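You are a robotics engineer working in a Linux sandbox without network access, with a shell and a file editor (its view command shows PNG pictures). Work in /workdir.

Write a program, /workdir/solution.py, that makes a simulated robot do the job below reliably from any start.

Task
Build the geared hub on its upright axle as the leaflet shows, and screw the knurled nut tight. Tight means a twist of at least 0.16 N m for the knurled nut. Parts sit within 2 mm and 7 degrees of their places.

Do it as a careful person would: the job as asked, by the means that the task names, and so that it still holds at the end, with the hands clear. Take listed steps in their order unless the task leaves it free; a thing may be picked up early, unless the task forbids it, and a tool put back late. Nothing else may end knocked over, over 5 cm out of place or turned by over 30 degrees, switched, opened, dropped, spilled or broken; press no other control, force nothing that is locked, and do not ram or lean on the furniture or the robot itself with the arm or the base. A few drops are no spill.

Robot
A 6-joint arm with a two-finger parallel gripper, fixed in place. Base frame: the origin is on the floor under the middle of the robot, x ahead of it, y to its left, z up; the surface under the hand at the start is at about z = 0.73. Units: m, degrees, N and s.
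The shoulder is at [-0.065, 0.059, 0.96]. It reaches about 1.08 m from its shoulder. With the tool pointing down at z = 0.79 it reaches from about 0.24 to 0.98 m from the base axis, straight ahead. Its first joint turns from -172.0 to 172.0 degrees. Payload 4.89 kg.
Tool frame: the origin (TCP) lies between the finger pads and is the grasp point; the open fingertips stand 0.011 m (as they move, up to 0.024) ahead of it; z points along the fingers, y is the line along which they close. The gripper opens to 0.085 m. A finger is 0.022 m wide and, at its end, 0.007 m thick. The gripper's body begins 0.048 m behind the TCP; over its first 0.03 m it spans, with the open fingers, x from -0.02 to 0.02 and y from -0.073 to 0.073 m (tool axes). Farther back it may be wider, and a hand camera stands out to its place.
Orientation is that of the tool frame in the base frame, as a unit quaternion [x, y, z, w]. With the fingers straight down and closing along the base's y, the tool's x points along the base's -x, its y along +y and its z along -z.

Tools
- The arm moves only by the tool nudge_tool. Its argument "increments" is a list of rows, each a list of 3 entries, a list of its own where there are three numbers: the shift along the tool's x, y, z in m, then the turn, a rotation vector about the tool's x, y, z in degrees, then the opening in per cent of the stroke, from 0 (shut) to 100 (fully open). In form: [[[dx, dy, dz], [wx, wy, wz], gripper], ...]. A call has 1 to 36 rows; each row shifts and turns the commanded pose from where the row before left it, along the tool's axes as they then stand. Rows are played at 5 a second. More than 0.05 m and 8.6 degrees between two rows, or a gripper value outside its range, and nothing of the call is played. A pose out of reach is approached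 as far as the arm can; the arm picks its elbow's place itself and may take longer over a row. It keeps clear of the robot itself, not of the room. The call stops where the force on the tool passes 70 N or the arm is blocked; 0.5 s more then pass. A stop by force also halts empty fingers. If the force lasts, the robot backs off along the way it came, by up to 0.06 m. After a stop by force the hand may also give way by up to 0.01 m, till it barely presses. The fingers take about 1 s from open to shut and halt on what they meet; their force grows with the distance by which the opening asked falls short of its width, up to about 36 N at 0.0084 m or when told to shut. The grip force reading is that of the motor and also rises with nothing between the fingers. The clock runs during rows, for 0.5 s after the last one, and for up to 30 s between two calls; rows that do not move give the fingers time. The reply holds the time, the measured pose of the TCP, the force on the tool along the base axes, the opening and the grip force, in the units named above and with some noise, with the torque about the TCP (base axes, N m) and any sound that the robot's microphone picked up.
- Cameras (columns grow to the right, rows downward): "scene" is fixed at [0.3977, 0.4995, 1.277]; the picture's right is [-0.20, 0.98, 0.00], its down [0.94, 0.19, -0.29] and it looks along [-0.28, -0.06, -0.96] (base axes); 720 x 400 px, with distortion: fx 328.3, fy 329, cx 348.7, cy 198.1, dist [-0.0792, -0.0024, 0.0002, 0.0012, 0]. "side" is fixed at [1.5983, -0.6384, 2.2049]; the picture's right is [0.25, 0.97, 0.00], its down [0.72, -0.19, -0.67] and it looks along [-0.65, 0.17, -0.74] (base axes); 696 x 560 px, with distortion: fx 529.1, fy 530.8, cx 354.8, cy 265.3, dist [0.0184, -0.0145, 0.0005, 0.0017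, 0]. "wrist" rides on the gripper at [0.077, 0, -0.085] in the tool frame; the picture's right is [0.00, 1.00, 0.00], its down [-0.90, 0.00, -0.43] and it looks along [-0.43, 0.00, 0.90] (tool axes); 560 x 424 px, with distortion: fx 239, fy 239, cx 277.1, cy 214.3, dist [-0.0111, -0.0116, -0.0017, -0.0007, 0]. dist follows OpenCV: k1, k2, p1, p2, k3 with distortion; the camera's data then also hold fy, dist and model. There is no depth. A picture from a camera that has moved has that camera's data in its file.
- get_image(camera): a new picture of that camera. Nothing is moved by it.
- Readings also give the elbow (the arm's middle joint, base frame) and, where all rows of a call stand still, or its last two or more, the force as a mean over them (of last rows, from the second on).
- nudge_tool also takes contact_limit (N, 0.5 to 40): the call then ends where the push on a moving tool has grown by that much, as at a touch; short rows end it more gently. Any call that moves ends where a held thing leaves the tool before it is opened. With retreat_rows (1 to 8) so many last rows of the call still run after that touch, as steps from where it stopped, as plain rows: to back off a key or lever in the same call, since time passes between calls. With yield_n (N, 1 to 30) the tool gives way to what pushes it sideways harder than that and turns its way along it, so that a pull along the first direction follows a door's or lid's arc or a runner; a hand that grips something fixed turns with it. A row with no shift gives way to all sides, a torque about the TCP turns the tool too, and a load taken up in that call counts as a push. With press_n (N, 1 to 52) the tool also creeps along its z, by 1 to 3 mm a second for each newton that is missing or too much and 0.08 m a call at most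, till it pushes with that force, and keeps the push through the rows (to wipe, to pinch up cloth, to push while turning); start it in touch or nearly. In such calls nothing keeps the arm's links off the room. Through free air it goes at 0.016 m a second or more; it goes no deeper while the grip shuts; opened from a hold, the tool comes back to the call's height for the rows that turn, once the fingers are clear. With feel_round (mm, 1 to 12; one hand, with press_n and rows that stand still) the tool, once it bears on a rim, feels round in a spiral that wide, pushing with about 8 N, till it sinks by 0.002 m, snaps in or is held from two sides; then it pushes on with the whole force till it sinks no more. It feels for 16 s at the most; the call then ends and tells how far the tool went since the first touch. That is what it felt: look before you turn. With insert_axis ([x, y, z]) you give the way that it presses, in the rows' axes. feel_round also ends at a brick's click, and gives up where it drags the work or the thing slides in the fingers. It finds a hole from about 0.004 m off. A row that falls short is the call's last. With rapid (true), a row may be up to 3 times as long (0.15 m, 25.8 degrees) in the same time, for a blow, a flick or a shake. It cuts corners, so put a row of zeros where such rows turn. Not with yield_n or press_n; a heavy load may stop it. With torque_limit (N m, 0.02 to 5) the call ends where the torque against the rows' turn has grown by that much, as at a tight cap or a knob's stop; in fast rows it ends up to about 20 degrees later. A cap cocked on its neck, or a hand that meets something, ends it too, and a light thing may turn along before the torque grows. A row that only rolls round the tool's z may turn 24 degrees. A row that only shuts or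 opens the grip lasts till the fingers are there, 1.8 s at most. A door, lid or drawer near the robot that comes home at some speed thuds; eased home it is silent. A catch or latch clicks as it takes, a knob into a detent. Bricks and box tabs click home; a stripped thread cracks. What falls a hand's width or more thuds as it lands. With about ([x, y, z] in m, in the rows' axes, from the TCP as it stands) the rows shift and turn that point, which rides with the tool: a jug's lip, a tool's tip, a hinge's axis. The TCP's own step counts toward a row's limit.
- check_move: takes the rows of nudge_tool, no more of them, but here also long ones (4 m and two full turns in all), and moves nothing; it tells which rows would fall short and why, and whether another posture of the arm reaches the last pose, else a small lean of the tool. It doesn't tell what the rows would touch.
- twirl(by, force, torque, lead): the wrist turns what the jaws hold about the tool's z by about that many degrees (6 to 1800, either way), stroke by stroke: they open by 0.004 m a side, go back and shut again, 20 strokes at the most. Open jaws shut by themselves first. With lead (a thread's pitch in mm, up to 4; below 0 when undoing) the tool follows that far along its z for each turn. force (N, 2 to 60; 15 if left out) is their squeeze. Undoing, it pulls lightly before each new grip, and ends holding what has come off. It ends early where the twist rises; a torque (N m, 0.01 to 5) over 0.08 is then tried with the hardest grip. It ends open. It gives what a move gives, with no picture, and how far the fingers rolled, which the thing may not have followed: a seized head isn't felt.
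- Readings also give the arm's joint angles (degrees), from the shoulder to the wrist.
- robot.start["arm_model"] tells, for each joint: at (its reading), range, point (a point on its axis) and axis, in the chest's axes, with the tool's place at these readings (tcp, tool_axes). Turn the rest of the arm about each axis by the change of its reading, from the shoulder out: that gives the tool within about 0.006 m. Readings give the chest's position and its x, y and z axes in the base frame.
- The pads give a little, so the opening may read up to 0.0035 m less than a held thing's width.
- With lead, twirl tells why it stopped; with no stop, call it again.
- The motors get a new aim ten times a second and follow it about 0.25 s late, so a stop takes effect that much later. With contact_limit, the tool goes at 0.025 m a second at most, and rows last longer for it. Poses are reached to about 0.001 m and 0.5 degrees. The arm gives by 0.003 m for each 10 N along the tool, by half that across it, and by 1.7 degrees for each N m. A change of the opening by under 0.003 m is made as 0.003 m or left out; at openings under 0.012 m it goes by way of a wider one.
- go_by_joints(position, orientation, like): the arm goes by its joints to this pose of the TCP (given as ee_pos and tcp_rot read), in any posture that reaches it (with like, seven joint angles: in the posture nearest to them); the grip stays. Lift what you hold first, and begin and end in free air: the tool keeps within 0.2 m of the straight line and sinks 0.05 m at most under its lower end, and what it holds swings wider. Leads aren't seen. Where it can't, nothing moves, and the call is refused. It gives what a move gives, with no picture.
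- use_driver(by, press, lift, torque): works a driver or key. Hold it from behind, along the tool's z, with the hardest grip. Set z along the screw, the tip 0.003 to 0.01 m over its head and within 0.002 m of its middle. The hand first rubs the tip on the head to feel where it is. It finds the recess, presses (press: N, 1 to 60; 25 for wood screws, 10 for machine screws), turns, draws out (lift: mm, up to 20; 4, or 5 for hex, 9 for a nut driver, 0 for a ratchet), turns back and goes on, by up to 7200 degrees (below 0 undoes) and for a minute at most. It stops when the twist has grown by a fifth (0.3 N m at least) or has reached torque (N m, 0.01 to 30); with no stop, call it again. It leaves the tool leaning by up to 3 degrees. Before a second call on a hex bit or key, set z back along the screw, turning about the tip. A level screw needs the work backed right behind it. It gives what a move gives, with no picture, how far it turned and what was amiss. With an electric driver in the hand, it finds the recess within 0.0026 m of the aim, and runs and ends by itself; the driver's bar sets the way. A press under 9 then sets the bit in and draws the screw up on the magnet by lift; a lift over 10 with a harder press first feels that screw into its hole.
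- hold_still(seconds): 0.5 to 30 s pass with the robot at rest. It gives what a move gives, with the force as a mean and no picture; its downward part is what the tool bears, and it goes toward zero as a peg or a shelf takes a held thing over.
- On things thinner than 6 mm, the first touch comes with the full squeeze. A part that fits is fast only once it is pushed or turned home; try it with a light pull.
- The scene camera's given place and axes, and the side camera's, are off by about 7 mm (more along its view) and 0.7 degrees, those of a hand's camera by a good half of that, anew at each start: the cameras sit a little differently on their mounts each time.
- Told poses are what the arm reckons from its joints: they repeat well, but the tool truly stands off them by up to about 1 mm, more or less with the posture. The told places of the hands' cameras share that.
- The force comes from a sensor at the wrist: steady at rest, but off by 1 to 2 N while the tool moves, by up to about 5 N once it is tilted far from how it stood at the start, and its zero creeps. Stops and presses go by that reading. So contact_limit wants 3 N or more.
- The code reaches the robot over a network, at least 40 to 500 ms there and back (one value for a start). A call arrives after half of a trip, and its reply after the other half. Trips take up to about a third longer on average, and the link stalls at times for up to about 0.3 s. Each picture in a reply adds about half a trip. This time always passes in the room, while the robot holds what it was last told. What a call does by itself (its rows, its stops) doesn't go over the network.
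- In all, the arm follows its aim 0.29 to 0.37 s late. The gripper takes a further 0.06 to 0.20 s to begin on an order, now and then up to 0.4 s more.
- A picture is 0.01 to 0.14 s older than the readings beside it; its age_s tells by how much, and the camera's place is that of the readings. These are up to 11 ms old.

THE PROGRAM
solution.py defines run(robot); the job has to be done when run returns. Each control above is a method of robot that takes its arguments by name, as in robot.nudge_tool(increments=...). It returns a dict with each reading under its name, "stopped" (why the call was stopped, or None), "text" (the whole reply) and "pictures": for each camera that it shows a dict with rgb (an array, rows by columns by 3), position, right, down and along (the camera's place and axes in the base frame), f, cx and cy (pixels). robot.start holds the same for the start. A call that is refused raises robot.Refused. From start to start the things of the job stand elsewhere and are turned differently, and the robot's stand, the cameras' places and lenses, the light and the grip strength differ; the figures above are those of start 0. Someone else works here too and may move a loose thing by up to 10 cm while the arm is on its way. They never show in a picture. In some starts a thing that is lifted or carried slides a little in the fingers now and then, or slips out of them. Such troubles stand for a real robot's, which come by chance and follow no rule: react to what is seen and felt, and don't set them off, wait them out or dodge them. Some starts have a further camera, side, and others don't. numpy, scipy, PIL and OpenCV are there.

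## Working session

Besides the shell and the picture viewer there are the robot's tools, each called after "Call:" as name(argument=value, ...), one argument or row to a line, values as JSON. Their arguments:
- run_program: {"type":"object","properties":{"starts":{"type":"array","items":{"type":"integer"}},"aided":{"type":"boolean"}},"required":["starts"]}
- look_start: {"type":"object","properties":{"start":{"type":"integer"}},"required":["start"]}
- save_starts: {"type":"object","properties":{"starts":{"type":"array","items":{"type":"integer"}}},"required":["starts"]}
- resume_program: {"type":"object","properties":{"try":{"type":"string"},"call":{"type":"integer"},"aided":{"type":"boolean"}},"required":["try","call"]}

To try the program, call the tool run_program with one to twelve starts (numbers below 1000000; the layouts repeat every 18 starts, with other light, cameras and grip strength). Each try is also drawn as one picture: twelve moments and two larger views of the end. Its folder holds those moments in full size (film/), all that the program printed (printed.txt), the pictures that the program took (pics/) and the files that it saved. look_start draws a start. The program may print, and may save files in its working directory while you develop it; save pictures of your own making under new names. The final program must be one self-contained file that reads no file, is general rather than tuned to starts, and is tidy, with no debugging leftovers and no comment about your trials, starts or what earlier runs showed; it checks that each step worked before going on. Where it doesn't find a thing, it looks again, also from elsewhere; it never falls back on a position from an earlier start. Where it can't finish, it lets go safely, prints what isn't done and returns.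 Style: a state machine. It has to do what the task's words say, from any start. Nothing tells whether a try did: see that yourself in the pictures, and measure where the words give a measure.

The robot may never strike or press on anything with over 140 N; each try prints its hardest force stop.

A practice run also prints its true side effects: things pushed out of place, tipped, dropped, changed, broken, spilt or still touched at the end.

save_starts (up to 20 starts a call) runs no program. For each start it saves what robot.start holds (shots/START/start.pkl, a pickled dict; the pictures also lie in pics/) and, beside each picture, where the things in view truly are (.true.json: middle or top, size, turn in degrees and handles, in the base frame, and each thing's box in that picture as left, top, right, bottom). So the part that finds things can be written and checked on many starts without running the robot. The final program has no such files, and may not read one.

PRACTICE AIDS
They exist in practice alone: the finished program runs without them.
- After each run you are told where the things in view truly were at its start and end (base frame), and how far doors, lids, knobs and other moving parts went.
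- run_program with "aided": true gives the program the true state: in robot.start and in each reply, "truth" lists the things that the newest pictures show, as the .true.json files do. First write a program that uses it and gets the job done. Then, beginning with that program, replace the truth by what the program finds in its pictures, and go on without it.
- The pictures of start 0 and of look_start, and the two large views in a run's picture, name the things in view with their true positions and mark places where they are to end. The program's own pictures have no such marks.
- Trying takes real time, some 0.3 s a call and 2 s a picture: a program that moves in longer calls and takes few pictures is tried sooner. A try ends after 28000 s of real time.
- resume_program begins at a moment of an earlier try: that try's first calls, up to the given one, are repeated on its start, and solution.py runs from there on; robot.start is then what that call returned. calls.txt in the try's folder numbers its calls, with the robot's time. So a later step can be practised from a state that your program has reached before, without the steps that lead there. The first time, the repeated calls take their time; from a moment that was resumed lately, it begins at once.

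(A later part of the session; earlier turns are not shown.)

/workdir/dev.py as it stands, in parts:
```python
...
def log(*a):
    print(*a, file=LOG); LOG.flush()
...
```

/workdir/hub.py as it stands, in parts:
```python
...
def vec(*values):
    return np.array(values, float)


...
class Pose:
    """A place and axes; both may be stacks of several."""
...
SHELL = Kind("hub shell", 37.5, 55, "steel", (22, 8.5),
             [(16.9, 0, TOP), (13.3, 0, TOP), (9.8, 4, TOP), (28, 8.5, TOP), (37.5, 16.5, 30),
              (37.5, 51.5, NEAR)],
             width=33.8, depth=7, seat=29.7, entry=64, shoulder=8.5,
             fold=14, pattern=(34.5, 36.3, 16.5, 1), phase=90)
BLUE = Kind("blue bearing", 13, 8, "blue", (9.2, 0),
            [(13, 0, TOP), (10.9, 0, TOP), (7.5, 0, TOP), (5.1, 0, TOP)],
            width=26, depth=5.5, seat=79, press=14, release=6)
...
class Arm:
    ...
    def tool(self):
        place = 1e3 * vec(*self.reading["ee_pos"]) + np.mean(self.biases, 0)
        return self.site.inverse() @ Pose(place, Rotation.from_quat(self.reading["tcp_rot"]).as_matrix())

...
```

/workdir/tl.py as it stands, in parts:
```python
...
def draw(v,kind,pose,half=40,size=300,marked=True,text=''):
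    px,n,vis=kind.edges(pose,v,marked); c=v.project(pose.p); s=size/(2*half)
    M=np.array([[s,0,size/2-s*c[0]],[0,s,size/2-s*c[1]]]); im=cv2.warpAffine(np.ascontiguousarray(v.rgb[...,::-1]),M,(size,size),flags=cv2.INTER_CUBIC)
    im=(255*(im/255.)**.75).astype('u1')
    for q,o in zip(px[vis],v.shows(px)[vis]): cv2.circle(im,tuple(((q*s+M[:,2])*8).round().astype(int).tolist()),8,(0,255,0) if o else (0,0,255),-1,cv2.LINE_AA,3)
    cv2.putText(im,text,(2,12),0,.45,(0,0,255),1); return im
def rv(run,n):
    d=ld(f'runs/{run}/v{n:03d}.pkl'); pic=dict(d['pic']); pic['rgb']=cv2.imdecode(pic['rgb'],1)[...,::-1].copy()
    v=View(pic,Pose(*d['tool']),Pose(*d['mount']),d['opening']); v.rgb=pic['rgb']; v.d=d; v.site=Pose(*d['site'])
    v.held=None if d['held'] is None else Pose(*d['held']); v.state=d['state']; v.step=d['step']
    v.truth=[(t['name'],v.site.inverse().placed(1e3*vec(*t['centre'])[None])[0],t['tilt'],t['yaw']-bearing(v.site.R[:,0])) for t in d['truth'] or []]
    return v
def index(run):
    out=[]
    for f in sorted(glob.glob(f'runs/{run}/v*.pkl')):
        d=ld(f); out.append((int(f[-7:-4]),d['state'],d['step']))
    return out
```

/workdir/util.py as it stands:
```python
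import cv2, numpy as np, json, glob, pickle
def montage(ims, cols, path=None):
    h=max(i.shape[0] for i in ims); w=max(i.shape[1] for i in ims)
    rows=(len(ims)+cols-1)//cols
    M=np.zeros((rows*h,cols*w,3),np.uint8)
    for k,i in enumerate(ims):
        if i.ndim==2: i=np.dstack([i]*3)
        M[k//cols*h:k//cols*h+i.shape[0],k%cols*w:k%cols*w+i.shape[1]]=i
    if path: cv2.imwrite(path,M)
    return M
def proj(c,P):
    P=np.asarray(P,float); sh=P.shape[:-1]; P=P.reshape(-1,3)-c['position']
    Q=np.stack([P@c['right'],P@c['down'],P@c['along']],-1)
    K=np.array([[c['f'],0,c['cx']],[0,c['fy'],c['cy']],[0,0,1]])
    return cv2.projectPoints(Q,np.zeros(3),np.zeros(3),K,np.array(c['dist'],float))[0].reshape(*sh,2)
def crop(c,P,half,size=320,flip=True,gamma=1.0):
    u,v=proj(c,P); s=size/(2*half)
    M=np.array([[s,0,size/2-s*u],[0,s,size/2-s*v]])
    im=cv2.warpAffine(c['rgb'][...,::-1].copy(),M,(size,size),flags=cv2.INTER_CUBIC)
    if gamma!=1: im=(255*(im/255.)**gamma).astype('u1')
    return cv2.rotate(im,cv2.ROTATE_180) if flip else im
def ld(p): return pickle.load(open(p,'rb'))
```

```bash
cd /workdir; cat > lg.sh <<'E'
# lg.sh run [from-regex] [n]: condensed log
grep -vE '^      view|  cpu [0-4]\.|^  loose' runs/$1/log.txt | awk '!/^      #/ || /stopped|press|twirl|feel|short/' | sed 's/planet //; s/conta=5.0 //; s/stopped in row/row/; s/^      //' | awk -v pat="${2:-.}" '$0~pat{f=1} f' | head -${3:-60} | cut -c1-${4:-190}
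E
sh lg.sh 021_start7 "LOCATE step 2" 150 | grep -vE "^(LOCATE|GRASP|CARRY|VERIFY)" | awk 'NR<=22 || NR>38'
```

```text
  located pin [275.0, -125.01, 12.0] lean 0.0 spin 0.0 score 0.65 TRUE [275.9, -125.0, 12.3] tilt 0 yaw -0
  climb [0.42, 0.22, 0.0] turn [0.0, 0.0, 0.0] score 0.38 at [275.0, -125.01, 12.0] TRUE [275.9, -125.0, 12.3] tilt 0 yaw -0
  held [-6.65, 0.0, 26.52] level tilt 0.0
  climb [0.1, -0.6, 1.38] turn [0.0, 5.29, -0.0] score 0.16 at [0.42, -15.64, 136.05] TRUE [2.0, -15.8, 136.3] tilt 0 yaw -0
  refine [-0.17, 0.16, -0.0] turn [0.0, 0.03, 0.0] match 0.99
INSERT step 2 pin call 157
#162 t268 r3 [0.43, -22.51, 77.51] [-269.5, -0.0] w4.9 F [-0.6, 0.1, 0.5] Mz 0.02 row 3: TOUCH
  over pin [0.95, -15.99, 51.19] lean 3.8 spin 0.1 score 0.43 off [0.84, -0.11, 0.19] TRUE [2.0, -15.8, 51.3] tilt 0 yaw -0
  located pin [174.98, -124.9, 12.12] lean 0.0 spin -0.0 score 0.60 TRUE [175.9, -124.9, 12.3] tilt 0 yaw -0
  climb [-0.19, 0.45, 0.0] turn [0.0, 0.0, 0.0] score 0.47 at [174.98, -124.9, 12.12] TRUE [175.9, -124.9, 12.3] tilt 0 yaw -0
  held [-6.71, 0.0, 27.28] level tilt 0.0
  climb [-2.0, -0.57, 0.7] turn [0.0, -0.98, -0.0] score 0.27 at [16.69, -0.48, 136.9] TRUE [18.0, -0.8, 137.3] tilt 0 yaw 90
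  refine [-0.33, -0.08, -0.0] turn [-0.0, 0.51, -0.0] match 0.49
INSERT step 3 pin call 190
#195 t321 r3 [23.18, -0.12, 78.0] [-179.7, -0.0] w4.9 F [-0.5, 0.0, 0.3] Mz 0.01 row 3: TOUCH
  over pin [15.77, 0.26, 50.51] lean 1.7 spin -0.0 score 0.35 off [-0.37, 0.17, -0.49] TRUE [18.0, 0.2, 51.3] tilt 0 yaw 90
  located pin [124.91, -124.94, 11.98] lean 0.0 spin -0.0 score 0.60 TRUE [125.9, -124.9, 12.3] tilt 0 yaw -0
  climb [-0.31, 0.51, -0.0] turn [0.0, 0.0, 0.0] score 0.44 at [124.91, -124.94, 11.98] TRUE [125.9, -124.9, 12.3] tilt 0 yaw -0
  held [-6.67, 0.0, 27.21] level tilt -0.1
  climb [-0.54, -0.55, 1.41] turn [0.0, 9.05, -0.0] score 0.18 at [-0.8, 15.26, 136.29] TRUE [1.0, 15.2, 136.3] tilt 0 yaw 179
  refine [-0.35, 0.11, -0.0] turn [-0.0, 0.01, 0.0] match 0.49
INSERT step 4 pin call 223
INSERT step 6 gear call 291
#296 t489 r5 [-0.24, -22.8, 73.61] [-269.5, 0.3] w15.2 F [-0.4, -0.2, 1.2] Mz 0.02 row 5: TOUCH
  over gear [-0.29, -17.07, 51.4] lean 3.6 spin -10.6 score 0.43 off [-0.39, -1.19, -0.6] TRUE [1.0, -15.8, 52.3] tilt 0 yaw 12
  located gear [141.03, 71.16, 5.12] lean 0.0 spin 3.5 score 0.55 TRUE [142.0, 71.1, 5.3] tilt 0 yaw 127
  climb [0.07, -0.73, -0.0] turn [0.0, 0.0, 0.0] score 0.55 at [141.03, 71.16, 5.12] TRUE [142.0, 71.1, 5.3] tilt 0 yaw 127
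  held [-6.4, 0.0, 21.51] level tilt 0.0
  climb [0.59, -0.03, -2.32] turn [-0.0, -10.27, -0.0] score 0.47 at [15.75, 1.13, 130.02] TRUE [17.0, 1.2, 130.3] tilt 0 yaw -146
  refine [-0.46, 0.11, -0.0] turn [-0.0, 0.16, -0.35] match 0.71
INSERT step 7 gear call 324
#329 t540 r5 [22.38, -0.01, 73.13] [-179.8, -0.0] w15.2 F [-0.4, -0.5, 1.0] Mz 0.02 row 5: TOUCH
  over gear [15.67, 0.08, 52.15] lean 0.6 spin 0.2 score 0.32 off [-0.47, -0.01, 0.15] TRUE [17.0, 0.2, 52.3] tilt 0 yaw -146
  located gear [86.93, -156.77, 5.27] lean 0.0 spin 16.4 score 0.49 TRUE [87.9, -156.9, 5.3] tilt 0 yaw -17
  climb [-0.62, -0.29, 0.0] turn [0.0, 0.0, 0.0] score 0.58 at [86.93, -156.77, 5.27] TRUE [87.9, -156.9, 5.3] tilt 0 yaw -17
  held [-6.4, 0.0, 21.45] level tilt 0.0
  climb [-1.71, -0.12, 0.84] turn [-0.0, -5.78, 0.0] score 0.46 at [0.12, 16.03, 129.67] TRUE [2.0, 16.2, 129.3] tilt 0 yaw 168
  refine [-0.38, 0.08, 0.0] turn [-0.0, 0.57, -0.04] match 0.65
INSERT step 8 gear call 357
#362 t594 r5 [0.38, 22.91, 73.62] [-90.5, 0.2] w15.2 F [-0.3, -0.3, 0.3] Mz 0.03 row 5: TOUCH
  over gear [0.07, 16.72, 56.54] lean 4.1 spin -9.8 score 0.40 off [-0.11, 0.59, 4.54] TRUE [2.0, 16.2, 52.3] tilt 0 yaw 168
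  located gear [327.92, -106.0, 5.06] lean 0.0 spin 11.0 score 0.47 TRUE [328.9, -106.0, 5.3] tilt 0 yaw -68
  climb [-0.33, -0.56, 0.0] turn [0.0, 0.0, 0.0] score 0.57 at [327.92, -106.0, 5.06] TRUE [328.9, -106.0, 5.3] tilt 0 yaw -68
  held [-6.58, 0.0, 21.73] level tilt -0.3
  climb [-4.51, 0.74, 4.37] turn [0.0, -4.03, 0.0] score 0.40 at [-16.4, 0.22, 129.87] TRUE [-15.0, 0.2, 130.3] tilt 0 yaw -170
  refine [-0.27, 0.24, -0.0] turn [-0.01, -0.79, 1.15] match 0.59
INSERT step 9 gear call 390
#395 t647 r5 [-22.44, 0.62, 73.42] [-0.6, -0.1] w15.2 F [-0.3, 0.4, 1.1] Mz 0.02 row 5: TOUCH
  over gear [-16.3, 0.4, 55.05] lean 1.4 spin 10.3 score 0.39 off [-0.44, 0.24, 3.05] TRUE [-15.0, 0.2, 52.3] tilt 0 yaw -169
  located cage plate [-130.01, -24.65, 11.47] lean 0.1 spin -0.2 score 0.86 TRUE [-129.0, -24.8, 11.3] tilt 0 yaw -0
  climb [-0.03, 0.04, 0.0] turn [0.0, 0.0, 0.0] score 0.83 at [-130.01, -24.65, 11.47] TRUE [-129.0, -24.8, 11.3] tilt 0 yaw -0
  held [-0.47, 0.0, 20.05] level tilt 0.1
  climb [-2.41, -0.28, 3.64] turn [0.0, -2.5, -0.0] score 0.69 at [0.42, 0.17, 128.79] TRUE [2.0, 0.2, 129.3] tilt 0 yaw -0
  refine [0.23, 0.1, 0.0] turn [-0.01, 0.55, -1.17] match 0.54
INSERT step 10 cage plate call 423
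#428 t696 r3 [0.26, -0.39, 80.52] [90.0, -0.0] w44.5 F [-0.3, -0.2, 0.6] Mz 0.03 row 3: TOUCH
  over cage plate [0.21, -0.11, 60.52] lean 1.3 spin 3.6 score 0.71 off [0.21, -0.11, 0.02] TRUE [1.0, 0.2, 60.3] tilt 0 yaw -0
  located gear ring [14.81, -148.52, 12.21] lean 0.2 spin 2.6 score 0.56 TRUE [15.9, -148.8, 12.3] tilt 0 yaw -151
  climb [0.63, -0.43, 0.0] turn [0.0, 0.0, 0.0] score 0.49 at [14.81, -148.52, 12.21] TRUE [15.9, -148.8, 12.3] tilt 0 yaw -151
  held [0.18, 0.0, 19.91] level tilt -0.2
  climb [-1.05, -0.2, 0.42] turn [0.0, -0.45, -0.0] score 0.41 at [-0.45, -0.22, 137.34] TRUE [1.0, -0.8, 137.3] tilt 0 yaw -150
  refine [0.25, 0.01, 0.0] turn [0.0, 0.4, -0.05] match 0.52
INSERT step 11 gear ring call 456
#461 t746 r7 [0.17, 0.21, 69.22] [89.6, -0.3] w54.7 F [-0.6, 0.7, 0.3] Mz 0.02 row 7: TOUCH
  over gear ring [0.15, -0.2, 49.16] lean 0.5 spin -3.2 score 0.50 off [0.15, -0.2, 0.16] TRUE [2.0, -0.8, 49.3] tilt 0 yaw -150
  located cross clutch [-129.92, 70.27, 11.75] lean 0.0 spin 0.0 score 0.69 TRUE [-129.0, 70.2, 11.3] tilt 0 yaw -0
  climb [-0.02, -0.13, -0.0] turn [0.0, 0.0, 0.0] score 0.69 at [-129.92, 70.27, 11.75] TRUE [-129.0, 70.2, 11.3] tilt 0 yaw -0
  held [0.57, 0.0, 20.57] level tilt -0.4
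  climb [-1.05, 0.42, 1.87] turn [-0.0, -2.1, -0.0] score 0.62 at [-0.25, -0.24, 128.18] TRUE [1.0, 0.2, 128.3] tilt 0 yaw -0
  refine [0.15, 0.05, 0.0] turn [0.0, -0.31, -0.01] match 0.80
INSERT step 12 cross clutch call 489
#494 t794 r12 [0.17, 0.72, 88.12] [90.0, -0.3] w33.8 F [-0.5, 0.2, 0.5] Mz 0.02 row 12: TOUCH
  over cross clutch [0.39, -0.07, 67.25] lean 0.5 spin 0.1 score 0.67 off [0.39, -0.07, -0.25] TRUE [2.0, 0.2, 67.3] tilt 0 yaw -0
  located hub shell [-339.09, -14.64, 27.29] lean 0.1 spin 5.9 score 0.73 TRUE [-338.0, -14.6, 27.3] tilt 0 yaw 146
  climb [-0.1, -0.21, -0.0] turn [0.0, 0.0, 0.0] score 0.72 at [-339.09, -14.64, 27.29] TRUE [-338.0, -14.6, 27.3] tilt 0 yaw 146
  held [-0.35, 0.0, 44.02] level tilt 0.0
  climb [-1.4, 0.34, 1.64] turn [0.0, -0.09, 0.0] score 0.68 at [0.46, -1.19, 151.42] TRUE [1.0, -0.8, 152.3] tilt 1 yaw 128
  refine [-0.83, 0.16, 0.0] turn [0.0, -0.89, -0.04] match 0.61
INSERT step 13 hub shell call 522
#527 t845 r8 [0.57, -0.19, 100.81] [77.1, 0.4] w33.4 F [-1.2, -1.1, 0.5] Mz 0.01 row 8: TOUCH
  over hub shell [0.68, 0.48, 57.1] lean 0.5 spin -12.1 score 0.76 off [0.68, 0.48, -0.1] TRUE [2.0, 0.2, 57.3] tilt 0 yaw 128
  located blue bearing [177.01, -37.76, 3.98] lean 0.1 spin 0.2 score 0.92 TRUE [178.0, -37.9, 4.3] tilt 0 yaw -87
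  climb [-0.29, -0.0, 0.0] turn [0.0, 0.0, 0.0] score 0.90 at [177.01, -37.76, 3.98] TRUE [178.0, -37.9, 4.3] tilt 0 yaw -87
  held [0.03, 0.0, 21.84] level tilt 0.2
```

```bash
cd /workdir; awk '/GRASP step 14/{f=1} f' runs/021_start7/log.txt | grep -v -E "view|cpu" | head -36 | cut -c1-170; echo; awk '/INSERT step 0/{f=1} f' runs/021_start13/log.txt | grep -v -E "view|cpu" | head -14 | cut -c1-220; echo;  awk '/INSERT step 0/{f=1} f' runs/021_start0/log.txt | grep -v -E "view|cpu" | head -14 | cut -c1-220; echo; sh lg.sh 021_start8 "LOCATE step 8" 40
```

```text
GRASP step 14 blue bearing call 542
      #543 t869 r7 [177.15, -37.99, 56.62] [-269.6, 0.2] w85.1 F [-1.3, -0.4, -0.2] Mz 0.02 
      #544 t871 r2 [177.25, -37.99, 56.52] [-269.7, 0.2] w37.6 F [-1.4, -0.6, -0.2] Mz 0.01 
      #545 t872 r1 [177.25, -37.99, 56.52] [-269.7, 0.2] w37.6 F [-1.3, -0.4, 0.0] Mz 0.01 
  climb [-0.29, -0.0, 0.0] turn [0.0, 0.0, 0.0] score 0.90 at [177.01, -37.76, 3.98] TRUE [178.0, -37.9, 4.3] tilt 0 yaw -87
      #547 t874 r5 conta=5.0 [177.35, -37.79, 35.12] [-269.7, 0.2] w37.6 F [-0.5, -0.4, -0.2] Mz 0.02 
      #548 t876 r2 conta=5.0 [177.35, -37.49, 32.52] [-269.7, 0.2] w37.6 F [-0.7, -0.7, 0.5] Mz 0.02 
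      #549 t877 r2 conta=5.0 [177.15, -37.69, 29.52] [-269.7, 0.2] w37.6 F [-0.8, -0.3, 0.8] Mz 0.01 
      #550 t878 r2 conta=5.0 [177.15, -37.79, 25.72] [-269.7, 0.2] w37.6 F [-0.6, -0.7, 0.0] Mz 0.01 
      #551 t880 r2 [177.15, -37.79, 25.82] [-269.7, 0.2] w25.8 F [-0.5, -0.6, 0.2] Mz 0.03 
      #552 t881 r3 [177.15, -38.09, 50.82] [-269.7, 0.2] w25.8 F [-1.2, -0.5, -1.1] Mz -0.01 
  held [0.03, 0.0, 21.84] level tilt 0.2
CARRY step 14 blue bearing call 552
      #553 t884 r10 [-0.53, 1.11, 149.62] [89.8, 0.2] w25.8 F [-0.5, -0.6, -0.4] Mz 0.0 
      #554 t885 r1 [-0.33, 1.11, 149.62] [89.8, 0.2] w25.8 F [-0.6, -0.6, -0.4] Mz 0.0 
  climb [-2.66, 0.19, 3.38] turn [0.0, -5.41, -0.0] score 0.72 at [-0.25, 0.86, 127.8] TRUE [1.0, 1.2, 128.3] tilt 0 yaw -87
  refine [0.1, 0.07, 0.0] turn [-0.0, 1.79, -0.02] match 0.66
INSERT step 14 blue bearing call 555
      #556 t887 r1 conta=5.0 [-0.03, 0.01, 152.02] [89.8, 0.2] w25.8 F [-0.5, -0.9, -1.0] Mz 0.01 
      #557 t888 r2 conta=5.0 [-0.03, -0.09, 149.42] [89.8, 0.2] w25.8 F [-0.6, -1.1, -0.5] Mz 0.01 
      #558 t889 r2 conta=5.0 [0.17, 0.11, 146.52] [89.8, 0.2] w25.8 F [-1.1, -0.8, -0.1] Mz 0.02 
      #559 t891 r2 conta=5.0 [-0.03, 0.11, 142.42] [89.8, 0.2] w25.8 F [-1.1, -0.7, 0.0] Mz 0.02 
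      #560 t892 r7 conta=5.0 [0.37, 0.71, 137.52] [89.8, 0.2] w25.8 F [0.1, 1.3, -3.0] Mz 0.03 stopped in row 3: TOUCH
      #561 t900 r5 press=10 feel_=3 [0.07, 1.11, 136.42] [89.6, -0.3] w25.8 F [0.8, -0.8, 0.3] Mz 0.01 the tool went since the first touch: [-0.0003, 0.0006, -0.0007] sto
      #562 t901 r6 conta=5.0 [0.07, 1.11, 136.42] [89.6, -0.2] w25.8 F [-0.3, -0.4, 0.4] Mz 0.02 stopped in row 3: TOUCH
      #563 t902 r2 [-0.53, 0.41, 150.72] [-269.9, 0.1] w25.8 F [-0.5, -0.4, -1.1] Mz 0.0 
SET_DOWN step 14 blue bearing call 563
      #564 t905 r7 [-44.3, -119.66, 48.02] [-269.9, 0.3] w25.8 F [-1.0, -0.3, 0.2] Mz 0.02 
      #565 t906 r1 conta=5.0 [-45.2, -120.26, 45.92] [-269.9, 0.3] w25.8 F [-1.0, -0.6, 0.0] Mz 0.01 
      #566 t907 r2 conta=5.0 [-45.3, -120.16, 42.62] [-269.9, 0.3] w25.8 F [-0.8, -0.6, 0.1] Mz 0.02 
      #567 t908 r2 conta=5.0 [-45.1, -120.26, 40.02] [-269.9, 0.3] w25.8 F [-0.8, 0.0, 0.1] Mz 0.01 
      #568 t910 r2 conta=5.0 [-45.4, -120.26, 36.32] [-269.9, 0.3] w25.8 F [-0.6, -0.3, -0.5] Mz 0.01 
      #569 t911 r3 conta=5.0 [-45.2, -120.56, 25.82] [-269.9, 0.3] w25.8 F [-0.8, -0.8, 1.1] Mz 0.03 stopped in row 3: TOUCH
      #570 t913 r2 [-45.2, -120.56, 25.82] [-269.9, 0.3] w38.4 F [-0.9, -0.7, 0.5] Mz 0.01 
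      #571 t914 r3 [-45.3, -120.36, 55.52] [-269.9, 0.3] w38.4 F [-0.4, -0.7, -0.6] Mz -0.02 
LOCATE step 14 blue bearing call 571

INSERT step 0 red bearing call 77
      #78 t118 r12 conta=5.0 [0.22, 4.59, 91.95] [-269.9, -25.3] w30.0 F [-0.6, -1.6, 2.2] Mz 0.04 
      #79 t120 r2 conta=5.0 [-0.06, 4.59, 88.75] [-270.0, -25.3] w30.0 F [-0.3, -2.3, 1.1] Mz 0.01 
      #80 t121 r2 conta=5.0 [0.37, 4.87, 85.75] [-270.0, -25.3] w30.0 F [-0.4, -1.6, 1.4] Mz 0.01 
      #81 t122 r2 conta=5.0 [-0.48, 4.45, 82.65] [-270.0, -25.2] w30.0 F [-0.6, -1.3, 1.3] Mz 0.03 
      #82 t123 r4 conta=5.0 [-0.2, 4.59, 68.75] [-270.0, -25.3] w30.0 F [-0.6, -1.2, 2.2] Mz 0.05 stopped in row 4: TOUCH
      #83 t125 r2 [-0.13, 4.66, 68.85] [-270.0, -25.3] w41.6 F [-0.1, -1.7, 2.2] Mz 0.0 
PRESS step 0 red bearing call 83
      #84 t126 r2 [0.07, -0.08, 92.25] [89.6, -25.1] w41.6 F [-0.4, -1.7, 1.3] Mz 0.02 
      #85 t128 r2 [0.14, -0.0, 92.55] [89.6, -24.6] w20.8 F [0.1, -1.8, 1.6] Mz -0.04 
      #86 t128 r1 conta=5.0 [0.14, -0.15, 89.45] [-269.9, -25.0] w20.8 F [-0.0, -1.8, 1.6] Mz -0.02 
      #87 t130 r2 conta=5.0 [0.07, -0.08, 86.15] [-269.9, -25.0] w20.8 F [-0.1, -1.7, 1.9] Mz -0.02 
      #88 t131 r2 conta=5.0 [0.14, -0.15, 83.35] [-269.9, -25.0] w20.8 F [-0.4, -1.3, 2.4] Mz 0.01 
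      #89 t132 r2 conta=5.0 [-0.35, 0.35, 80.15] [-269.9, -25.0] w20.8 F [-0.1, -1.9, 2.0] Mz -0.02 

INSERT step 0 red bearing call 77
      #78 t128 r12 conta=5.0 [0.35, 3.61, 91.42] [89.8, -24.5] w30.0 F [0.3, -0.4, 0.3] Mz 0.0 
      #79 t129 r2 conta=5.0 [0.35, 3.51, 87.92] [89.8, -24.5] w30.0 F [-0.2, -1.0, 0.2] Mz 0.05 
      #80 t131 r2 conta=5.0 [-0.45, 3.21, 85.22] [89.8, -24.5] w30.0 F [-0.3, -0.2, 0.4] Mz 0.04 
      #81 t132 r2 conta=5.0 [-0.05, 3.61, 82.02] [89.8, -24.5] w30.0 F [0.7, -1.0, 1.1] Mz -0.01 
      #82 t134 r4 conta=5.0 [-0.35, 4.21, 68.12] [89.9, -24.6] w30.0 F [-0.1, -0.1, 1.0] Mz 0.04 stopped in row 4: TOUCH
      #83 t135 r2 [-0.35, 4.21, 68.12] [89.9, -24.6] w42.0 F [-0.4, -0.4, 0.5] Mz 0.05 
PRESS step 0 red bearing call 83
      #84 t136 r2 [0.75, -0.39, 92.42] [89.9, -24.9] w42.0 F [-0.0, -0.8, 0.5] Mz 0.01 
      #85 t138 r2 [0.55, 0.11, 92.42] [89.8, -25.0] w20.8 F [0.1, -0.9, 0.0] Mz 0.0 
      #86 t139 r1 conta=5.0 [-0.55, -0.39, 89.22] [89.8, -24.9] w20.8 F [-0.1, -0.1, -0.1] Mz 0.02 
      #87 t140 r2 conta=5.0 [0.35, 0.01, 86.42] [89.8, -24.9] w20.8 F [-0.0, -0.4, 0.4] Mz 0.02 
      #88 t141 r2 conta=5.0 [0.25, 0.01, 83.32] [89.8, -24.9] w20.8 F [-0.3, -0.5, 0.2] Mz 0.04 
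      #89 t142 r2 conta=5.0 [0.15, -0.19, 80.52] [89.8, -24.9] w20.8 F [0.3, -0.2, 0.5] Mz 0.0 

LOCATE step 8 gear call 342
  located gear [307.28, -99.0, 6.44] lean 89.0 spin -46.8 score 0.35 TRUE [308.0, -97.9, 4.6] tilt 0 yaw -92
GRASP step 8 gear call 348
  climb [-2.15, -0.38, 0.58] turn [0.0, 0.0, 0.0] score 0.32 at [307.28, -99.0, 6.44] TRUE [308.0, -97.9, 4.6] tilt 0 yaw -92
  held [-3.25, 0.0, 22.8] level tilt -74.1
SET_DOWN step 8 gear call 358
#364 t610 r3 [324.02, -69.49, 25.13] [-225.5, -54.9] w15.2 F [1.6, 1.8, 2.7] Mz -0.23 row 3: TOUCH
LOCATE step 8 gear call 366
  located gear [331.14, -84.67, 8.06] lean 88.7 spin 45.6 score 0.45 TRUE [331.0, -83.9, 7.6] tilt 90 yaw 44
GRASP step 8 gear call 374
  climb [-1.17, -2.01, -1.67] turn [0.0, 0.0, 0.0] score 0.36 at [331.14, -84.67, 8.06] TRUE [331.0, -83.9, 7.6] tilt 90 yaw 44
LOCATE step 8 gear call 378
  located gear [331.3, -84.82, 8.14] lean 88.6 spin 42.3 score 0.46 TRUE [331.0, -83.9, 7.6] tilt 90 yaw 44
GRASP step 8 gear call 386
  climb [-0.82, -1.77, -1.19] turn [0.0, 0.0, 0.0] score 0.39 at [331.3, -84.82, 8.14] TRUE [331.0, -83.9, 7.6] tilt 90 yaw 44
  held [-3.54, 0.0, 22.58] level tilt 33.8
SET_DOWN step 8 gear call 396
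#402 t671 r3 [335.2, -81.61, 25.64] [-226.0, 33.8] w15.2 F [-0.9, -1.5, 0.8] Mz -0.14 row 3: TOUCH
LOCATE step 8 gear call 404
SEARCH_NEARBY step 8 gear call 412
LOCATE step 8 gear call 424
SEARCH_NEARBY step 8 gear call 430
LOCATE step 8 gear call 442
SEARCH_NEARBY step 8 gear call 448
LOCATE step 8 gear call 460
SEARCH_NEARBY step 8 gear call 466
LOCATE step 8 gear call 478
  located gear [161.18, -190.5, -4.34] lean 89.7 spin -4.2 score 0.46 TRUE [160.8, -190.6, -4.4] tilt 90 yaw 178
GRASP step 8 gear call 484
  climb [-1.33, 0.65, -1.34] turn [0.0, 0.0, 0.0] score 0.49 at [161.18, -190.5, -4.34] TRUE [160.8, -190.6, -4.4] tilt 90 yaw 178
  held [-3.56, 0.0, 22.44] level tilt 44.7
SET_DOWN step 8 gear call 494
#500 t806 r3 [53.72, -126.81, 24.84] [85.8, 40.2] w15.2 F [-0.1, -0.8, 0.7] Mz 0.0 row 3: TOUCH
LOCATE step 8 gear call 502
FINISH step 8 gear call 502
```

```bash
cd /workdir; for r in 13 0; do awk '/PRESS step 0/{f=1} f' runs/021_start$r/log.txt | grep -v -E "view|cpu" | sed -n '8,16p' | cut -c1-260; echo; done; for r in 7 2 8 16; do awk '/PRESS step 0/{f=1} /VERIFY/{f=0} f' runs/021_start$r/log.txt | grep -v -E "view|cpu" | sed -n '8,18p' | cut -c1-200; echo; done;  grep -h "feel" runs/021_*/log.txt | cut -c1-400 | head -8
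```

```text
      #90 t133 r5 conta=5.0 [-0.07, 0.77, 77.55] [-269.9, -25.0] w20.8 F [-0.1, -0.8, 1.8] Mz -0.01 stopped in row 3: TOUCH
      #91 t138 r20 press=32 [-0.14, 1.98, 73.25] [-269.8, -25.0] w22.1 F [-0.1, -4.5, 30.4] Mz 0.04 
      #92 t139 r2 [-0.92, 0.35, 73.75] [-269.8, -25.2] w21.2 F [0.2, -1.9, 2.3] Mz -0.04 stopped in row 2: the held thing left the tool; the commanded pose is now the measured one
BACK_OFF step 0 red bearing call 92
      #93 t140 r3 [-1.13, 0.56, 104.05] [-269.9, -25.1] w21.2 F [-0.2, -2.5, 1.8] Mz 0.0 
LOCATE step 0 red bearing call 93
SURVEY step 0 red bearing call 93
      #94 t141 r2 [-0.92, 0.07, 146.25] [-269.9, -25.1] w21.2 F [-0.7, -1.6, 1.2] Mz 0.01 
      #95 t143 r2 [-0.92, 0.07, 146.05] [-269.8, -25.2] w85.3 F [-0.3, -1.3, 1.5] Mz 0.0 

      #90 t144 r5 conta=5.0 [0.35, 0.11, 77.72] [89.9, -24.9] w20.8 F [0.3, -0.4, 1.4] Mz 0.01 stopped in row 3: TOUCH
      #91 t148 r20 press=32 [0.55, 1.01, 74.62] [89.8, -24.8] w21.6 F [0.5, -5.3, 32.1] Mz -0.02 
      #92 t150 r2 [-0.35, 0.11, 77.52] [89.8, -24.9] w20.8 F [0.6, -0.8, -0.2] Mz -0.02 
      #93 t151 r5 conta=5.0 [-0.15, 0.41, 75.32] [89.8, -24.9] w20.8 F [-0.3, 0.6, 0.9] Mz 0.05 stopped in row 3: TOUCH
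      #94 t156 r20 press=42 [0.45, 0.81, 74.32] [-270.0, -24.9] w19.6 F [-0.9, -7.4, 39.8] Mz 0.0 
      #95 t157 r2 [0.15, -0.09, 78.22] [89.9, -24.6] w20.8 F [0.3, -0.3, 0.6] Mz -0.02 stopped in row 2: the held thing left the tool; the commanded pose is now the measured one
BACK_OFF step 0 red bearing call 95
      #96 t158 r3 [0.25, -0.19, 108.62] [89.9, -24.6] w20.8 F [0.4, -0.4, 0.2] Mz -0.03 
LOCATE step 0 red bearing call 96

      #90 t150 r5 conta=5.0 [-0.3, -0.5, 78.0] [-269.9, -25.2] w20.9 F [-1.9, -0.6, 1.8] Mz 0.1 stopped in row 3: TOUCH
      #91 t155 r20 press=32 [0.1, 0.2, 72.7] [-269.9, -25.2] w21.3 F [-4.1, -9.3, 30.7] Mz 0.07 
      #92 t156 r2 [-0.0, 0.0, 75.4] [-269.9, -25.1] w20.9 F [-1.8, -0.2, -0.5] Mz 0.08 
      #93 t157 r4 conta=5.0 [-0.0, 0.2, 72.6] [-269.9, -25.1] w20.9 F [-2.1, -0.1, 0.9] Mz 0.11 stopped in row 3: TOUCH
      #94 t162 r20 press=42 [0.2, 0.6, 58.3] [-269.9, -25.2] w21.7 F [-2.4, -9.6, 41.8] Mz 0.09 
      #95 t164 r2 [-0.1, -0.8, 61.5] [-269.9, -25.1] w20.9 F [-0.7, -0.2, -0.3] Mz 0.03 
      #96 t165 r2 conta=5.0 [-0.2, -0.5, 59.1] [-269.9, -25.1] w20.9 F [-1.5, -0.2, 0.9] Mz 0.08 stopped in row 2: TOUCH
      #97 t166 r2 [-0.2, -0.7, 74.4] [-269.9, -25.1] w20.9 F [-1.1, -0.5, -0.5] Mz 0.03 

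      #90 t138 r5 conta=5.0 [0.28, 0.55, 77.87] [90.0, -25.2] w20.9 F [0.4, 0.7, 2.0] Mz -0.01 stopped in row 3: TOUCH
      #91 t143 r20 press=32 [0.58, 1.05, 73.47] [-269.8, -24.9] w21.2 F [0.2, -4.4, 30.8] Mz 0.0 
      #92 t144 r2 [0.09, -0.15, 75.27] [-269.9, -25.0] w20.9 F [0.5, 0.1, 0.7] Mz -0.02 
      #93 t145 r4 conta=5.0 [0.29, -0.45, 73.77] [-269.9, -25.0] w20.9 F [0.5, 0.9, 1.2] Mz -0.02 stopped in row 2: TOUCH
      #94 t150 r20 press=42 [0.48, 1.15, 58.27] [-269.7, -24.9] w21.6 F [-0.7, -7.8, 42.8] Mz 0.01 
      #95 t151 r2 [-0.02, 0.15, 60.27] [-269.9, -25.0] w20.9 F [0.2, 0.6, 0.4] Mz -0.02 
      #96 t152 r1 conta=5.0 [-0.11, 0.05, 58.77] [-269.9, -25.0] w20.9 F [-0.1, 0.9, 1.3] Mz 0.02 stopped in row 1: TOUCH
      #97 t153 r2 [-0.31, -0.05, 73.37] [-269.9, -25.0] w20.9 F [0.4, 0.0, -0.2] Mz -0.03 

      #90 t151 r5 conta=5.0 [0.42, -0.36, 77.63] [89.9, -25.4] w20.9 F [0.2, 1.0, 1.6] Mz 0.03 stopped in row 3: TOUCH
      #91 t156 r20 press=32 [0.42, 0.74, 72.93] [89.9, -25.1] w21.3 F [1.1, -3.7, 30.8] Mz -0.01 
      #92 t157 r2 [-0.48, -0.76, 73.63] [90.0, -25.1] w20.9 F [0.7, 0.7, 1.1] Mz 0.0 
      #93 t158 r4 conta=5.0 [-0.38, -0.66, 73.33] [90.0, -25.1] w20.9 F [0.3, 0.6, 1.7] Mz 0.02 stopped in row 3: TOUCH
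      #94 t163 r20 press=42 [0.12, 0.44, 58.43] [90.0, -24.9] w19.4 F [-2.0, -6.8, 42.6] Mz 0.01 
      #95 t165 r2 [-0.38, -0.36, 60.53] [-269.9, -25.2] w21.7 F [0.1, 0.2, 0.4] Mz 0.02 
      #96 t166 r1 conta=5.0 [-0.78, -0.36, 58.73] [-269.9, -25.2] w21.7 F [0.2, 0.3, 2.1] Mz 0.0 stopped in row 1: TOUCH
      #97 t167 r2 [-0.68, -0.56, 73.53] [-269.9, -25.1] w21.7 F [0.2, 0.2, 0.5] Mz -0.02 

      #93 t132 r5 conta=5.0 [0.46, 0.04, 77.6] [90.0, -25.0] w20.8 F [0.7, 1.3, -0.4] Mz -0.06 stopped in row 3: TOUCH
      #94 t137 r20 press=32 [-0.39, 1.02, 72.6] [-270.0, -24.8] w21.3 F [-1.4, -2.4, 30.4] Mz -0.05 
      #95 t138 r2 [0.18, 0.04, 74.5] [89.9, -24.9] w20.8 F [0.8, 0.8, -1.7] Mz -0.09 
      #96 t139 r4 conta=5.0 [-0.24, 0.32, 68.0] [89.9, -25.0] w20.8 F [0.6, 0.9, 0.3] Mz -0.06 stopped in row 4: TOUCH
      #97 t144 r20 press=42 [-0.03, 0.53, 58.4] [-270.0, -24.9] w21.3 F [-0.4, -7.8, 42.0] Mz 0.0 
      #98 t145 r2 [0.18, -0.81, 60.3] [-270.0, -25.0] w20.8 F [0.6, 1.5, -0.8] Mz -0.06 
      #99 t146 r1 conta=5.0 [0.18, -0.81, 58.6] [89.9, -25.0] w20.8 F [0.7, 1.4, -0.4] Mz -0.06 stopped in row 1: TOUCH
      #100 t147 r2 [0.25, -0.88, 74.0] [-270.0, -24.9] w20.8 F [-0.2, 1.1, -1.2] Mz -0.02 

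      #562 t775 r5 press=10 feel_=3 [0.12, 0.12, 137.88] [89.9, 0.1] w25.5 F [-0.2, -0.4, 0.9] Mz -0.02 the tool went since the first touch: [0.0003, -0.0005, -0.0017] stopped in row 5: it sank and bears again, or is held from two sides; the commanded pose is now the measured one
      #599 t829 r5 press=10 feel_=3 [-0.3, 0.4, 137.68] [90.0, -0.6] w25.5 F [0.3, 1.4, 1.5] Mz -0.02 the tool went since the first touch: [0.0003, 0.0006, -0.0021] stopped in row 5: it sank and bears again, or is held from two sides; the commanded pose is now the measured one
      #636 t882 r5 press=10 feel_=3 [0.26, 0.4, 137.38] [-269.8, -0.3] w25.5 F [-0.1, -0.2, 0.6] Mz -0.01 the tool went since the first touch: [0.0, -0.0002, -0.0017] stopped in row 5: it sank and bears again, or is held from two sides; the commanded pose is now the measured one
      #673 t935 r5 press=10 feel_=3 [-0.66, 0.33, 136.99] [90.0, 0.4] w25.5 F [0.9, 0.2, 0.2] Mz 0.0 the tool went since the first touch: [-0.0003, 0.0008, -0.0018] stopped in row 5: it sank and bears again, or is held from two sides; the commanded pose is now the measured one
      #710 t987 r5 press=10 feel_=3 [0.2, -0.24, 137.79] [-269.1, 0.9] w25.5 F [0.8, 1.5, 0.6] Mz 0.0 the tool went since the first touch: [-0.0002, -0.0005, -0.0017] stopped in row 5: it sank and bears again, or is held from two sides; the commanded pose is now the measured one
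      #747 t1040 r5 press=10 feel_=3 [0.41, 0.69, 137.68] [-269.6, 0.3] w25.5 F [0.1, 0.4, 0.4] Mz 0.01 the tool went since the first touch: [0.0008, -0.0003, -0.0019] stopped in row 5: it sank and bears again, or is held from two sides; the commanded pose is now the measured one
      #784 t1092 r5 press=10 feel_=3 [0.27, -0.16, 137.48] [89.6, 0.6] w25.5 F [0.2, -0.2, 0.3] Mz -0.02 the tool went since the first touch: [0.0001, -0.0002, -0.0017] stopped in row 5: it sank and bears again, or is held from two sides; the commanded pose is now the measured one
      #821 t1143 r5 press=10 feel_=3 [0.2, -0.23, 138.08] [89.5, 1.1] w25.5 F [0.3, 3.3, -0.5] Mz -0.01 the tool went since the first touch: [-0.0009, -0.0007, -0.0016] stopped in row 5: it sank and bears again, or is held from two sides; the commanded pose is now the measured one
```

```bash
cd /workdir; python - <<'E'
from tl import *
ims=[]
for run in('021_start7','021_start2','021_start16'):
  I=index(run); n=[n for n,st,step in I if st=='CARRY' and step==14][0]
  v=rv(run,n); ims.append(draw(v,BLUE,v.tool@v.held,45,600,text=f'{run} {n}'))
for run in('021_start7','021_start2','021_start16'):
  I=index(run); n=[n for n,st,step in I if st=='VERIFY' and step==13][0]
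  v=rv(run,n); ims.append(draw(v,SHELL,Pose(vec(0,0,57.2)),50,600))
montage(ims,3,'t.png')
E
```

```text
(no output)
```

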